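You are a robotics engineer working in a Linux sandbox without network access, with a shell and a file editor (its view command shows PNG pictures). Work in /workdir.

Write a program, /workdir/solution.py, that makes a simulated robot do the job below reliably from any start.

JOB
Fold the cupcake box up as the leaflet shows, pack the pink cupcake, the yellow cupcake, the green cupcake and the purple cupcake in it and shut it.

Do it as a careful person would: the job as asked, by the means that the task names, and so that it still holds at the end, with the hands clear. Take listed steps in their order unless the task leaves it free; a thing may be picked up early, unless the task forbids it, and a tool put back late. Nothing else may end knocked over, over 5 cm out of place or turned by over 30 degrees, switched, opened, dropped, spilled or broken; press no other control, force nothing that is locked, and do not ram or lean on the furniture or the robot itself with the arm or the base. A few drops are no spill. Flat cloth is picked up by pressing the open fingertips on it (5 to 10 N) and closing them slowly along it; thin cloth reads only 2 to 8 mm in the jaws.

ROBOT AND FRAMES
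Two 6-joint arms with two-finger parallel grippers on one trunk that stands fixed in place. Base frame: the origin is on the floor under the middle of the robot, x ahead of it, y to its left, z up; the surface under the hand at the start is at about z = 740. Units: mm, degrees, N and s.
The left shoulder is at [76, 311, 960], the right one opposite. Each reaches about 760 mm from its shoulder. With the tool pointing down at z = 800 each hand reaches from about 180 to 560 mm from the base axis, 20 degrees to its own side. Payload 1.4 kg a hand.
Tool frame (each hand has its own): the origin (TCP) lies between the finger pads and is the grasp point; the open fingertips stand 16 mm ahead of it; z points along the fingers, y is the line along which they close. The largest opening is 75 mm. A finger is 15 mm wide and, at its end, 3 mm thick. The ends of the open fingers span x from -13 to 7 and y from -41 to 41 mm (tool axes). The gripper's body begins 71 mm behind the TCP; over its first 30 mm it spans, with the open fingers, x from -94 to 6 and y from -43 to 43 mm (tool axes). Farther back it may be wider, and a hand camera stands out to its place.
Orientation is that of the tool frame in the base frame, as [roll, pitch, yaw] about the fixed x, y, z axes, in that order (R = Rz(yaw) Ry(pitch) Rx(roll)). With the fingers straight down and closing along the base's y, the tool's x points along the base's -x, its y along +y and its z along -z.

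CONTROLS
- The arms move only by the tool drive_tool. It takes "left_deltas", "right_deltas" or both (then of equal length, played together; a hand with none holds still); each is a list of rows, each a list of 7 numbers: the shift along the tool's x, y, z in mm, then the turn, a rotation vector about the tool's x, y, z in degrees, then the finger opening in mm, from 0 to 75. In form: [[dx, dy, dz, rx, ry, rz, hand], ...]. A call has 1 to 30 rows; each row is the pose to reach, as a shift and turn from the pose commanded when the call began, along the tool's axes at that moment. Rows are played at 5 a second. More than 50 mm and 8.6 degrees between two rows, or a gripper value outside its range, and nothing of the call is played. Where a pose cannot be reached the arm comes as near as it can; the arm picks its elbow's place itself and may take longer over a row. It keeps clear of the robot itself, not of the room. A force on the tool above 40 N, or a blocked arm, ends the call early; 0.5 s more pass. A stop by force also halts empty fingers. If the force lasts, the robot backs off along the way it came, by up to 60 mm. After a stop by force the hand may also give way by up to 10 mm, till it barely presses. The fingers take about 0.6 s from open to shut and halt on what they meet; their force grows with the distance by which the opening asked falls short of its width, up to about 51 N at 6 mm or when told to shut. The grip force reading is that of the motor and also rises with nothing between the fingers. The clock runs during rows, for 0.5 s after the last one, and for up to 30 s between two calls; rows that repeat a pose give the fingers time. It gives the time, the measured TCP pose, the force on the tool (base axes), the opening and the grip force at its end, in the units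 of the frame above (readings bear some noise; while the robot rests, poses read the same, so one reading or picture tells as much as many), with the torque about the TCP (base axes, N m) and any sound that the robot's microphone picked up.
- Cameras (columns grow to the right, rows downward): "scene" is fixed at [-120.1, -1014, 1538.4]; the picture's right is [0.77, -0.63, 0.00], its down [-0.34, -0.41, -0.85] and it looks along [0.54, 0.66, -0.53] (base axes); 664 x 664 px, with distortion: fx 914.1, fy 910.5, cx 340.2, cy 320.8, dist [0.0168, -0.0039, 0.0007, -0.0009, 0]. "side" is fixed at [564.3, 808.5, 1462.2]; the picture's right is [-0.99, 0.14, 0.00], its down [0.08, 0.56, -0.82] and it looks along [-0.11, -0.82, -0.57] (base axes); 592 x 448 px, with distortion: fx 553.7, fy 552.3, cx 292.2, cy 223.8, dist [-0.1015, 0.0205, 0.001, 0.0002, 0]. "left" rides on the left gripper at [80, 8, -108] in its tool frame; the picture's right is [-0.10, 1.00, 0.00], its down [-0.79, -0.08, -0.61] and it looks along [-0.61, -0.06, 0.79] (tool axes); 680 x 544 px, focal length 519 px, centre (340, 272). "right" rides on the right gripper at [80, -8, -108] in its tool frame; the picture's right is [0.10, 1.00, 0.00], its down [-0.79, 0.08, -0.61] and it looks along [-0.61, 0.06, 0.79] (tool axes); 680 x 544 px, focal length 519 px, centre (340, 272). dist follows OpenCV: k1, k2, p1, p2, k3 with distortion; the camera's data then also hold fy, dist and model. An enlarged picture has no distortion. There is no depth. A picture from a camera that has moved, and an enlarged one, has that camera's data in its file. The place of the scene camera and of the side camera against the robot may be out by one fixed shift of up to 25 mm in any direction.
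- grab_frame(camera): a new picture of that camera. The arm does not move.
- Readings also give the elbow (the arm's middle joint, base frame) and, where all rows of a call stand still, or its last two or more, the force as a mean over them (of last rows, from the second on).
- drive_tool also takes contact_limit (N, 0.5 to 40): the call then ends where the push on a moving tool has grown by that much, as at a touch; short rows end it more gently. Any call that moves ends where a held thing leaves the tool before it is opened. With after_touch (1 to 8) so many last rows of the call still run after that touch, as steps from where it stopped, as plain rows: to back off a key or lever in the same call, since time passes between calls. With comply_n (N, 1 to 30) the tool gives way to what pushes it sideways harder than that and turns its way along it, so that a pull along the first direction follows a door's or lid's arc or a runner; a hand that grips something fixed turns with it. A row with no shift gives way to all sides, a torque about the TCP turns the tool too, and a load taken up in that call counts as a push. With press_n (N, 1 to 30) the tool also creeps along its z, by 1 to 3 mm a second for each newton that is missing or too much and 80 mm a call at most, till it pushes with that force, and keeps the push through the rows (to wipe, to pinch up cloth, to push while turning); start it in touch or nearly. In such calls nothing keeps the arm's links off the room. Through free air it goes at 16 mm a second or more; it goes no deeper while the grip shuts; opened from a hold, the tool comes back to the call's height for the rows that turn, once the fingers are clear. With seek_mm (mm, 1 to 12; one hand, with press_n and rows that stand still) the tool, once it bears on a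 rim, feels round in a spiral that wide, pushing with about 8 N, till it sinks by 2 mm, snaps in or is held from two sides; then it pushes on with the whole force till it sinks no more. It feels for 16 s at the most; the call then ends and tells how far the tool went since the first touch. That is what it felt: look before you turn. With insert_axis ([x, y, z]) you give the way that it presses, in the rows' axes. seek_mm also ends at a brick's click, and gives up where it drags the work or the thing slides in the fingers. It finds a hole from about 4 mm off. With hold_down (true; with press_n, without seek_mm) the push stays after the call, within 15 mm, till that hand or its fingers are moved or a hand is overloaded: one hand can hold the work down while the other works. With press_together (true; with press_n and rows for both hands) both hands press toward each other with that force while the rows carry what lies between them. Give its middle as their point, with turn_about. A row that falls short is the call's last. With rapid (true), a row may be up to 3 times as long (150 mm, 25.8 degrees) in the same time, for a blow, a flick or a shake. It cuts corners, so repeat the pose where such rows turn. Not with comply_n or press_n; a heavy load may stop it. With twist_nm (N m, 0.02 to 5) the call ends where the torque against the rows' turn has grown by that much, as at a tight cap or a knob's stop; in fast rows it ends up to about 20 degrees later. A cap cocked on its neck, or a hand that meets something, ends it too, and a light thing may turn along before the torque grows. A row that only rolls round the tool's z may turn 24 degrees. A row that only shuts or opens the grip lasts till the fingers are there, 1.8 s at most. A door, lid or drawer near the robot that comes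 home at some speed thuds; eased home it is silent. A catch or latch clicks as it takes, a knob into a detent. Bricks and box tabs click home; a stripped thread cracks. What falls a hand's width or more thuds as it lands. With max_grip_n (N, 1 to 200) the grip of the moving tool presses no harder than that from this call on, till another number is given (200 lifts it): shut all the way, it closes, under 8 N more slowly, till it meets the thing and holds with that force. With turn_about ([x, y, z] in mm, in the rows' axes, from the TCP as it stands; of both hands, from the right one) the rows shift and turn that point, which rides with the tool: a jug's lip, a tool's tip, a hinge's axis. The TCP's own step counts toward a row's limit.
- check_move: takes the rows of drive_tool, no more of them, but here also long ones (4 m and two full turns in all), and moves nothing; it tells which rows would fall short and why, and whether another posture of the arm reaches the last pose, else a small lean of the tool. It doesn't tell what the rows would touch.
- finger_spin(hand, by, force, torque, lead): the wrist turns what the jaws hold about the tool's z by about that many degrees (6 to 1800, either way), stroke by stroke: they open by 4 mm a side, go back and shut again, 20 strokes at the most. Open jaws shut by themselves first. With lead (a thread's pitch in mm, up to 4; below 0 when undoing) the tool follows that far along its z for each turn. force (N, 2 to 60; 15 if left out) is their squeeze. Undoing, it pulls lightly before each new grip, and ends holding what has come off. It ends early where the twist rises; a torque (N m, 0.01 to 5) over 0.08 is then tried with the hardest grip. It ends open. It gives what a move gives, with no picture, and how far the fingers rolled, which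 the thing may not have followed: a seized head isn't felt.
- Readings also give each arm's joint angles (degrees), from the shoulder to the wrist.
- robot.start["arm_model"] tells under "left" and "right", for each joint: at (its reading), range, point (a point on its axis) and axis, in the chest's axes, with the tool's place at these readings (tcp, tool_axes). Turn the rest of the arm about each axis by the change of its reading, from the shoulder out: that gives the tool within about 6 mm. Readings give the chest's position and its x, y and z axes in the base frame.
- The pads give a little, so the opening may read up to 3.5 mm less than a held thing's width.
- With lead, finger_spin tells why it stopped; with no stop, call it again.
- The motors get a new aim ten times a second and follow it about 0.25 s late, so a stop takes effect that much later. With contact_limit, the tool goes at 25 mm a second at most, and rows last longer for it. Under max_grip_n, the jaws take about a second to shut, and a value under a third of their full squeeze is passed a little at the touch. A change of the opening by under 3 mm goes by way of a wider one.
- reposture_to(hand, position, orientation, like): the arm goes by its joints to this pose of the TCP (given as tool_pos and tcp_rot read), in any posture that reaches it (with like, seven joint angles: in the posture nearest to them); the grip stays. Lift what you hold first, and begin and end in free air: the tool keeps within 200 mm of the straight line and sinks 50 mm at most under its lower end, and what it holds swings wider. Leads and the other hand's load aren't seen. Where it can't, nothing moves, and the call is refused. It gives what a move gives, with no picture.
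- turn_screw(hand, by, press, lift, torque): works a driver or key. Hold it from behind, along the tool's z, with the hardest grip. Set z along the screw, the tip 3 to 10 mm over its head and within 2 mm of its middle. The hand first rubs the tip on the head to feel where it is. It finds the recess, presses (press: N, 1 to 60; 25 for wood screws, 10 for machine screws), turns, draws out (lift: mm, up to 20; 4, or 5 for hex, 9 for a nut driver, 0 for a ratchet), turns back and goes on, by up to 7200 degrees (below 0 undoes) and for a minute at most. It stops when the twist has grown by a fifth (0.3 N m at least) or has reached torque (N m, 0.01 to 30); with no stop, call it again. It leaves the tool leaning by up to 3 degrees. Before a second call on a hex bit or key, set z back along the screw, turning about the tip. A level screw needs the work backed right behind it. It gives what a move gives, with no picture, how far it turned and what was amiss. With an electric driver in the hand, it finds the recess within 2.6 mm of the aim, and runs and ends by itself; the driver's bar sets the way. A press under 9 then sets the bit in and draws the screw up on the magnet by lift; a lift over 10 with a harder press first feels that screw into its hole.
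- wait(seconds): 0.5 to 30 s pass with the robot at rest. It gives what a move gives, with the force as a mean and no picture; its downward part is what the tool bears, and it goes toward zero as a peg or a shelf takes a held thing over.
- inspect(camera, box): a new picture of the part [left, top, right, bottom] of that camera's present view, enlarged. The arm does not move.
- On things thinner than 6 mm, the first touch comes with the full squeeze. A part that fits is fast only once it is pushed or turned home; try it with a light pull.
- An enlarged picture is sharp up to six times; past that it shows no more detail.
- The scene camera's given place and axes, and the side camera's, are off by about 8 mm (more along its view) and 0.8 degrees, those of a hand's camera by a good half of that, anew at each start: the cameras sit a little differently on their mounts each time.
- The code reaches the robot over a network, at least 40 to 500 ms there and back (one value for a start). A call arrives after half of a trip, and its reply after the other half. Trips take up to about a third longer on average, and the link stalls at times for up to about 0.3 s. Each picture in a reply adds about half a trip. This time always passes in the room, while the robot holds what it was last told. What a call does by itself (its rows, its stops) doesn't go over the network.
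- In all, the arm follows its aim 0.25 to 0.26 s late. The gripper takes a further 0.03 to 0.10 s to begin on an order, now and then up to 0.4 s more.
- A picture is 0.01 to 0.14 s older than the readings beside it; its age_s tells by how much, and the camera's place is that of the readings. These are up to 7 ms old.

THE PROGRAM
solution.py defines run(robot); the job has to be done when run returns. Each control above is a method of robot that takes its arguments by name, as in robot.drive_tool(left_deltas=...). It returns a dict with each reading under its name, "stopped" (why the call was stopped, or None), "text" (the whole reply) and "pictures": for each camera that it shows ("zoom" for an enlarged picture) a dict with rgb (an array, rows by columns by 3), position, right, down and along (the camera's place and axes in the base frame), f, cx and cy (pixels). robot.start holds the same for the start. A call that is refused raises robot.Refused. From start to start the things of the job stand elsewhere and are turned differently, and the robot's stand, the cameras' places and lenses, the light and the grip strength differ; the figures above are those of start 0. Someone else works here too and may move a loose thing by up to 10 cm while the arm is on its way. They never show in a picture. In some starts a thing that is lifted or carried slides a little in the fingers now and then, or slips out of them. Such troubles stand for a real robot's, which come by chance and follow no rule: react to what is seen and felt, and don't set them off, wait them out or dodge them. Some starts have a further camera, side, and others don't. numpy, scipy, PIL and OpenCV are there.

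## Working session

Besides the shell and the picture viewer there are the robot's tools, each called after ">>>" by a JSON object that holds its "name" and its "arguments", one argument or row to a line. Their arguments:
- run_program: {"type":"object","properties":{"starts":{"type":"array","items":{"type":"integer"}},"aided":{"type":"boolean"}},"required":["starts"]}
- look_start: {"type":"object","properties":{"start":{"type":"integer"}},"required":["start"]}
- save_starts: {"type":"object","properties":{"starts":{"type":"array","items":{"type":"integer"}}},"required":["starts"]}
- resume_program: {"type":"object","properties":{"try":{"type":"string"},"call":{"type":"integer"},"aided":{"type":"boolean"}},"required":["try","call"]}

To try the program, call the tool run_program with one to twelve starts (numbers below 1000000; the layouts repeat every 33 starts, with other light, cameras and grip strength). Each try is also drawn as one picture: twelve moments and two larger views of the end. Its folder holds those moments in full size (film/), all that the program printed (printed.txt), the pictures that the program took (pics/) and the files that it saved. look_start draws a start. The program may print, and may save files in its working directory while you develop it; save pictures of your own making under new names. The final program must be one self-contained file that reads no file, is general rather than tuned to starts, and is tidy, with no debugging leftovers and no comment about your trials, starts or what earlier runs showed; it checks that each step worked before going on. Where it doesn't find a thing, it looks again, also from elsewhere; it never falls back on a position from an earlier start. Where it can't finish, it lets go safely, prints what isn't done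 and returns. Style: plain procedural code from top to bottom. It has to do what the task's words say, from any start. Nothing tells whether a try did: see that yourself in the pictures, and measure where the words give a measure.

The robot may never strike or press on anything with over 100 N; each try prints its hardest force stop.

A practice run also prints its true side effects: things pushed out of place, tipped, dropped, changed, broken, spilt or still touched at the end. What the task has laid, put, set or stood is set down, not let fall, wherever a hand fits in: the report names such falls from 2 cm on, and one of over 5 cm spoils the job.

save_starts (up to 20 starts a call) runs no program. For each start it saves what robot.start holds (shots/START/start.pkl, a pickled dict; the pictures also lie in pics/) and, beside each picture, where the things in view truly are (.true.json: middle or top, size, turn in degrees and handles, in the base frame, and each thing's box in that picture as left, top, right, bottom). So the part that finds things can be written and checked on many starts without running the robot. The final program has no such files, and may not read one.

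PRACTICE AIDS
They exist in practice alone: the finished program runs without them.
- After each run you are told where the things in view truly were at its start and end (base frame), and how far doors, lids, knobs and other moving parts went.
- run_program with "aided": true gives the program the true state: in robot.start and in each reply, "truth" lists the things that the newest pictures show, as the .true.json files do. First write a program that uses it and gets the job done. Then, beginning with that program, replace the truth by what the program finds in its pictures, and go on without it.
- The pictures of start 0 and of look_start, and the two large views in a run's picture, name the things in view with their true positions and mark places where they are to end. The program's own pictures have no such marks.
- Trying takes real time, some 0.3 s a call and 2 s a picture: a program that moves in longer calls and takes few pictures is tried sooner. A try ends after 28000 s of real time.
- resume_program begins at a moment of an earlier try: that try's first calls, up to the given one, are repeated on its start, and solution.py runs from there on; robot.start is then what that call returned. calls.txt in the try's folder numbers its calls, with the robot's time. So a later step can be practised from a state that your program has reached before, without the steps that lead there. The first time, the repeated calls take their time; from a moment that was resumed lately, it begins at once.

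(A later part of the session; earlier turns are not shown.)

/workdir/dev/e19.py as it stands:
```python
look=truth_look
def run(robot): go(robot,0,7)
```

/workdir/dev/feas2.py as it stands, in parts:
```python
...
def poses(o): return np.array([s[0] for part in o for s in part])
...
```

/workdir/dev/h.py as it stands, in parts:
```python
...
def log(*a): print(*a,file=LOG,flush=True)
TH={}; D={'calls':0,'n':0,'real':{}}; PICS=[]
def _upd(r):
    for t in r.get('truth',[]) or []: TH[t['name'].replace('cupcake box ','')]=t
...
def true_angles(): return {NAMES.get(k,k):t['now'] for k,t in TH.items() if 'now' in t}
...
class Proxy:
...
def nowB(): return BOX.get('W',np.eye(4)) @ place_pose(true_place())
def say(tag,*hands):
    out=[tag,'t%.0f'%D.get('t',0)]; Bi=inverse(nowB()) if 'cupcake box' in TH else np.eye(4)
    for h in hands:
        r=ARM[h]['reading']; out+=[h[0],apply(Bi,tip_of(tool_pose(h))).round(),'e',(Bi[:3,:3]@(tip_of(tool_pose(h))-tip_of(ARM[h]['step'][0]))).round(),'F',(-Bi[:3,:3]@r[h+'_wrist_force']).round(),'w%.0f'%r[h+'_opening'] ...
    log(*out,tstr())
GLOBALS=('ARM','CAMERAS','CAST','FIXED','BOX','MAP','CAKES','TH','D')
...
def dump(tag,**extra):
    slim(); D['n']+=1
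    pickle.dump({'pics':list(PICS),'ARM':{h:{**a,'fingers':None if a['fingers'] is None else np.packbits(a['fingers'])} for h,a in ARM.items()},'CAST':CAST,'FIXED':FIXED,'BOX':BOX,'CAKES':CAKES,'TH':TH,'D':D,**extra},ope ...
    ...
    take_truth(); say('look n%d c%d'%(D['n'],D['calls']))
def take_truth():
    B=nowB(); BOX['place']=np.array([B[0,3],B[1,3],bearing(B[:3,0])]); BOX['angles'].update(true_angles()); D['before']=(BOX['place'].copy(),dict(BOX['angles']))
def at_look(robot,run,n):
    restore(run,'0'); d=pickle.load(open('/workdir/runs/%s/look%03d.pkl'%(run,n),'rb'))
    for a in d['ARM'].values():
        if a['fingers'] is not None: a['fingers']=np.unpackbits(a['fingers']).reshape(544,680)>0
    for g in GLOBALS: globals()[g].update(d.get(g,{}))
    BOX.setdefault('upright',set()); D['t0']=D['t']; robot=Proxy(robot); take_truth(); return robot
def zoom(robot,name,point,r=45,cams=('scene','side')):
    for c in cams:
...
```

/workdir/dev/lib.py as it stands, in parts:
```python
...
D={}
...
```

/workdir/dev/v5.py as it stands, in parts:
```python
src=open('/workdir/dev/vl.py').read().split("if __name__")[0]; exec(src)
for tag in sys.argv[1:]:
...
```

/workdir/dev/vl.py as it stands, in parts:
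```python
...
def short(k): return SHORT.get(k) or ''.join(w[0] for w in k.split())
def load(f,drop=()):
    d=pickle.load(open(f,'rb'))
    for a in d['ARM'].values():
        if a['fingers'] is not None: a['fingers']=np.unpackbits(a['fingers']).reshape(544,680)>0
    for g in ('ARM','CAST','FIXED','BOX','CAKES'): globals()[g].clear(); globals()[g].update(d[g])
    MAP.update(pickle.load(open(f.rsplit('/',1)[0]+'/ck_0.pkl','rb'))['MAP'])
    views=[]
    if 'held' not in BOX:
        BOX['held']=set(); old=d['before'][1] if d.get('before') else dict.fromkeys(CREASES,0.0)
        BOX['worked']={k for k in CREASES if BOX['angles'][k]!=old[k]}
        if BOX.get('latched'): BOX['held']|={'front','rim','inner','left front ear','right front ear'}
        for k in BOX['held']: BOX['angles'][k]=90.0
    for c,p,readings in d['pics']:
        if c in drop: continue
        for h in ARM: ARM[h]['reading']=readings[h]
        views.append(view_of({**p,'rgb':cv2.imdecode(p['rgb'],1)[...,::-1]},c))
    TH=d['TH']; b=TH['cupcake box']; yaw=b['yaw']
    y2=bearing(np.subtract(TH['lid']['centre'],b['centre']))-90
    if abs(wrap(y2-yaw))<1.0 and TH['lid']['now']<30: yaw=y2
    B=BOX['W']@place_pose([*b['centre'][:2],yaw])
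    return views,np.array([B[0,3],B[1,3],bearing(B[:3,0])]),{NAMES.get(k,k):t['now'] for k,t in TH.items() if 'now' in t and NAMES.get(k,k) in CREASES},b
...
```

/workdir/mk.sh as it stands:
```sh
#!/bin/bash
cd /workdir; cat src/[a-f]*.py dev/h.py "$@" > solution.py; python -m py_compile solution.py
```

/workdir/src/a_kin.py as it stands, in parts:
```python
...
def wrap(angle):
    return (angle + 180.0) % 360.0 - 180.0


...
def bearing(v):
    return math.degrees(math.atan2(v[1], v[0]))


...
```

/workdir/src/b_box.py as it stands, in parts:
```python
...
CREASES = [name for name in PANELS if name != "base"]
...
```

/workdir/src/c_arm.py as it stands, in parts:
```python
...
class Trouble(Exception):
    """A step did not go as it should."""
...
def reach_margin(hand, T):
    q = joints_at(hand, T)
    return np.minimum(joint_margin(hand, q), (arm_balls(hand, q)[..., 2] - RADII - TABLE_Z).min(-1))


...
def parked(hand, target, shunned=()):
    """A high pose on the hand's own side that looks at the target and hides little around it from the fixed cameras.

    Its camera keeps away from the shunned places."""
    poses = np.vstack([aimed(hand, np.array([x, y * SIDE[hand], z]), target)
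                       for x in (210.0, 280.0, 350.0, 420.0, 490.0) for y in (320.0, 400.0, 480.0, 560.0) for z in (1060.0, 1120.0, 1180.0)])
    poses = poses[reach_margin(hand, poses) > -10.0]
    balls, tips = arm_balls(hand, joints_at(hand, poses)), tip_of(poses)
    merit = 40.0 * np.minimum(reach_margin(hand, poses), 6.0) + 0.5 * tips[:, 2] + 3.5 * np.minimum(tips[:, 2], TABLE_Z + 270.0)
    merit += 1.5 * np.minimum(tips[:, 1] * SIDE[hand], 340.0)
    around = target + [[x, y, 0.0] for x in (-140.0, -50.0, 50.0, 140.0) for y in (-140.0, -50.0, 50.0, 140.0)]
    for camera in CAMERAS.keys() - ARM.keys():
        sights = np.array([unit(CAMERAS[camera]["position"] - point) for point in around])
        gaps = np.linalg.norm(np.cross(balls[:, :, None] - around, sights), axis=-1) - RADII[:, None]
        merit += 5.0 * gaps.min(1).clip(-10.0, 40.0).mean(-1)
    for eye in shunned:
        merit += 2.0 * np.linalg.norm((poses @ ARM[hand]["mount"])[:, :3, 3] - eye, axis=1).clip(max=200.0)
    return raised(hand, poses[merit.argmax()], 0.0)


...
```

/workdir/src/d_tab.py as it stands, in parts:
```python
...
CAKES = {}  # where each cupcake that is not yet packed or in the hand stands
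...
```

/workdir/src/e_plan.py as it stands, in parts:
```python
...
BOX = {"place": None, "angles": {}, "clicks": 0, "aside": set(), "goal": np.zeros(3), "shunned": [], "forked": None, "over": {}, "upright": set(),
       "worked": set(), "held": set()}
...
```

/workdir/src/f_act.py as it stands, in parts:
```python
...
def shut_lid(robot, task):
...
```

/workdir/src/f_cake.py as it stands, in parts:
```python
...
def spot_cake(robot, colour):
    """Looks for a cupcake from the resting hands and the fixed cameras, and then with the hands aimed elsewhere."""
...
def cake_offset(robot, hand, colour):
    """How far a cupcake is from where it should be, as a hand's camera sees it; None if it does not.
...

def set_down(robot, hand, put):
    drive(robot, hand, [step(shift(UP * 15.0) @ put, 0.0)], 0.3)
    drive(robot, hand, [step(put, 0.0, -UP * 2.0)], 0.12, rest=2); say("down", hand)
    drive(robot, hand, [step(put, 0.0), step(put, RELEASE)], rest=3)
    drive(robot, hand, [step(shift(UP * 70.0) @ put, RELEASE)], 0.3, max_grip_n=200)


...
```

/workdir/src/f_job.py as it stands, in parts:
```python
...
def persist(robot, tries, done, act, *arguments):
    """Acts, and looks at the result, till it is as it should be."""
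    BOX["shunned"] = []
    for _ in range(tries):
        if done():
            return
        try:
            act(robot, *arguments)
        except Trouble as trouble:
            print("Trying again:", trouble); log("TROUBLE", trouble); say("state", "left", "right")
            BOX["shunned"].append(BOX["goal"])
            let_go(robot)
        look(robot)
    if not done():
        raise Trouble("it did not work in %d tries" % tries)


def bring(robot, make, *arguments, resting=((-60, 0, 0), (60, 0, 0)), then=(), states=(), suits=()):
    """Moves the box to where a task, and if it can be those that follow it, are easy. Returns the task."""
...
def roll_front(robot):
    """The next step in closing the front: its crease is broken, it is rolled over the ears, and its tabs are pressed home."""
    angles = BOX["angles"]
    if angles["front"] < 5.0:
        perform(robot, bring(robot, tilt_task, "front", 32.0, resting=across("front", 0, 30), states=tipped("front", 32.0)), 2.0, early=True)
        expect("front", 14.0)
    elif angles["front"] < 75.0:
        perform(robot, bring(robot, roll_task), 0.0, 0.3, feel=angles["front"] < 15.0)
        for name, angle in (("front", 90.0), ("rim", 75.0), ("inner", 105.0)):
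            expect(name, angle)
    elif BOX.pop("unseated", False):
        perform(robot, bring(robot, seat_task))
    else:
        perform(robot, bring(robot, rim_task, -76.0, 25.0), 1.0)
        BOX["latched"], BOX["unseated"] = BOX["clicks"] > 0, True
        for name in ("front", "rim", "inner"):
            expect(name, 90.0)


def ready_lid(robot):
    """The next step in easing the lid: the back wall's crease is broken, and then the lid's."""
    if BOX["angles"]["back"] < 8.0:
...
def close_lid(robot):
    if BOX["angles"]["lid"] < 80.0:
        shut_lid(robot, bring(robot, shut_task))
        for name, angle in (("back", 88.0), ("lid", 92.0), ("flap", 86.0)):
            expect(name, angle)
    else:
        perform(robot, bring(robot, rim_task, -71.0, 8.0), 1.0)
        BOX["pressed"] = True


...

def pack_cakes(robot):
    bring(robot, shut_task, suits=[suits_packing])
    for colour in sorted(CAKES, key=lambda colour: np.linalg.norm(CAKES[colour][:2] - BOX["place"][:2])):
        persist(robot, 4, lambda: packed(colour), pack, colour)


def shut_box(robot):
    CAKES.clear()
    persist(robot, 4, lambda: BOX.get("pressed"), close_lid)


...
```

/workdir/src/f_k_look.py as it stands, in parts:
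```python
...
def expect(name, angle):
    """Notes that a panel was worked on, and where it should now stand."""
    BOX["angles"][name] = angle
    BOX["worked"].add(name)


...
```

```bash
cd /workdir && python - <<'E'
s=open('src/c_arm.py').read()
s=s.replace("    poses = poses[reach_margin(hand, poses) > -10.0]\n","    poses = poses[np.argsort(-reach_margin(hand, poses))[:200]]\n")
open('src/c_arm.py','w').write(s)
s=open('src/f_job.py').read()
s=s.replace('''            BOX["shunned"].append(BOX["goal"])
''','''            BOX["shunned"].append(BOX["goal"])
            BOX["worked"] = set(CREASES)
''')
s=s.replace('''        for name in ("front", "rim", "inner"):
            expect(name, 90.0)
''','''        for name in ("front", "rim", "inner"):
            expect(name, 90.0)
        if BOX["latched"]:
            BOX["held"] = {"front", "rim", "inner", "left front ear", "right front ear"}
            BOX["angles"].update(dict.fromkeys(BOX["held"], 90.0))
''')
s=s.replace('''def pack_cakes(robot):
    bring(robot, shut_task, suits=[suits_packing])
''','''def ready_tray(robot):
    bring(robot, shut_task, suits=[suits_packing])
    BOX["ready"] = True


def pack_cakes(robot):
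    persist(robot, 4, lambda: BOX.get("ready"), ready_tray)
''')
s=s.replace('''    persist(robot, 4, lambda: BOX.get("pressed"), close_lid)
''','''    persist(robot, 5, lambda: BOX.get("pressed") and BOX["angles"]["lid"] > 80.0, close_lid)
    if BOX["angles"]["flap"] < 70.0:
        raise Trouble("the lid's flap is not tucked in")
''')
s=s.replace('''        shut_lid(robot, bring(robot, shut_task))
''','''        BOX["pressed"] = False
        shut_lid(robot, bring(robot, shut_task))
''')
open('src/f_job.py','w').write(s)
s=open('src/f_cake.py').read()
s=s.replace('''    set_down(robot, hand, put)
    CAKES[colour] = goal
''','''    set_down(robot, hand, put)
    CAKES[colour] = goal
    miss = cake_offset(robot, hand, colour); log("      set, miss", miss)
    if miss is None or np.linalg.norm(miss) > 15.0:
        spot_cake(robot, colour); log("      spotted", CAKES[colour])
''')
open('src/f_cake.py','w').write(s)
s=open('dev/h.py').read()
s=s.replace('''def take_truth():''','''real_look=look
def dev_look(robot):
    if PICS: dump('other')
    pre={'place':BOX['place'].copy(),'angles':dict(BOX['angles']),'worked':set(BOX['worked'])}
    try: real_look(robot)
    finally: dump('look',pre=pre)
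    err=''
    if 'cupcake box' in TH:
        B=nowB(); e=BOX['place']-[B[0,3],B[1,3],bearing(B[:3,0])]; e[2]=wrap(e[2]); ta=true_angles()
        err='E%s '%e.round()*bool(np.abs(e*[1,1,3]).max()>5)+''.join('%s~%.0f(%.0f) '%(short(k),BOX['angles'][k],ta[k]) for k in CREASES if k in ta and k not in BOX['held'] and abs(BOX['angles'][k]-ta[k])>3.5)
        if TH['cupcake box']['centre'][2]<700: raise RuntimeError('cut off')
    if D['t']-D.get('t0',0)>D.get('limit',1700): raise RuntimeError('cut off')
    say('look n%d c%d %s'%(D['n'],D['calls'],err))
def take_truth():''')
s=s.replace("look=truth_look","look=dev_look").replace("D['t0']=D['t']; robot=Proxy(robot); take_truth(); return robot","D['t0']=D['t']; robot=Proxy(robot); _upd(robot.start); return robot")
s=s.replace("""    for g in GLOBALS: globals()[g].update(d.get(g,{}))
""","""    for g in GLOBALS: globals()[g].update(d.get(g,{}))
    CAKES.clear(); CAKES.update(d['CAKES'])
""")
open('dev/h.py','w').write(s)
s=open('dev/vl.py').read()
s=s.replace("    views=[]\n","    views=[]; BOX.update(d.get('pre',{}))\n")
open('dev/vl.py','w').write(s)
E
cat ss.sh; cat dry.sh; ./mk.sh dev/e19.py; python -c "
import pyflakes" 2>&1 | tail -1; python dev/vl.py 084_start1 59 45
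```

```text
#!/bin/bash
# short log: ss.sh run from-mark
cd /workdir; ./sl.sh $1 400 | sed -n "/MARK ${2:-1}/,\$p" | python3 -c "
import sys,re
skip=False
for l in sys.stdin:
    l=l.rstrip()
    if l.startswith(' place'): skip='[[' in l; print(' >'+l.split('->')[1].rsplit(' ',1)[0],end=''); continue
    if l.startswith('=='): print(); print(l[3:].replace('_task','').replace(chr(39),''),end=''); pend=[]; continue
    if l.startswith(' carried'): pend=[]; print(' c'+l[8:].split(' for')[0],end=''); continue
    if l.startswith(('TROUBLE','FAILED','MARK')): print(' !'+l[:70],end=''); continue
    m=re.findall(r'\b[a-zA-Z]+=-?\d+',l)
    if l.startswith(' felt'): print(l,end='')
    if m and l.startswith(('work','left','look','alone','over','tuck','press')): print(' '+l[0]+l[3]+':'+','.join(m),end='')
print()"
#!/bin/bash
cd /workdir; export OMP_NUM_THREADS=1 OPENBLAS_NUM_THREADS=1
(python dev/dry.py "[$1]" & python dev/dry.py "[$2]"; wait) | grep -v Trying | sort -n
for s in $(echo $1,$2 | tr ',' ' '); do echo "--$s carries $(grep -c carried dev/dry/$s.txt) $(grep -h 'TROUBLE\|FAILED\|!!' dev/dry/$s.txt | tr -s ' ' | tr '\n' ';' | cut -c1-300)"; done
ModuleNotFoundError: No module named 'pyflakes'
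084s1:059 e[-0.6 -0.3 -0.2] q0.84 n1993 t0 3.3s P* 41(29 e18 l2 d1.7)
084s1:045 e[-1.1  1.9  0.1] q0.87 n1665 t0 3.6s I 93(102 e103 l99 d2.5)
```

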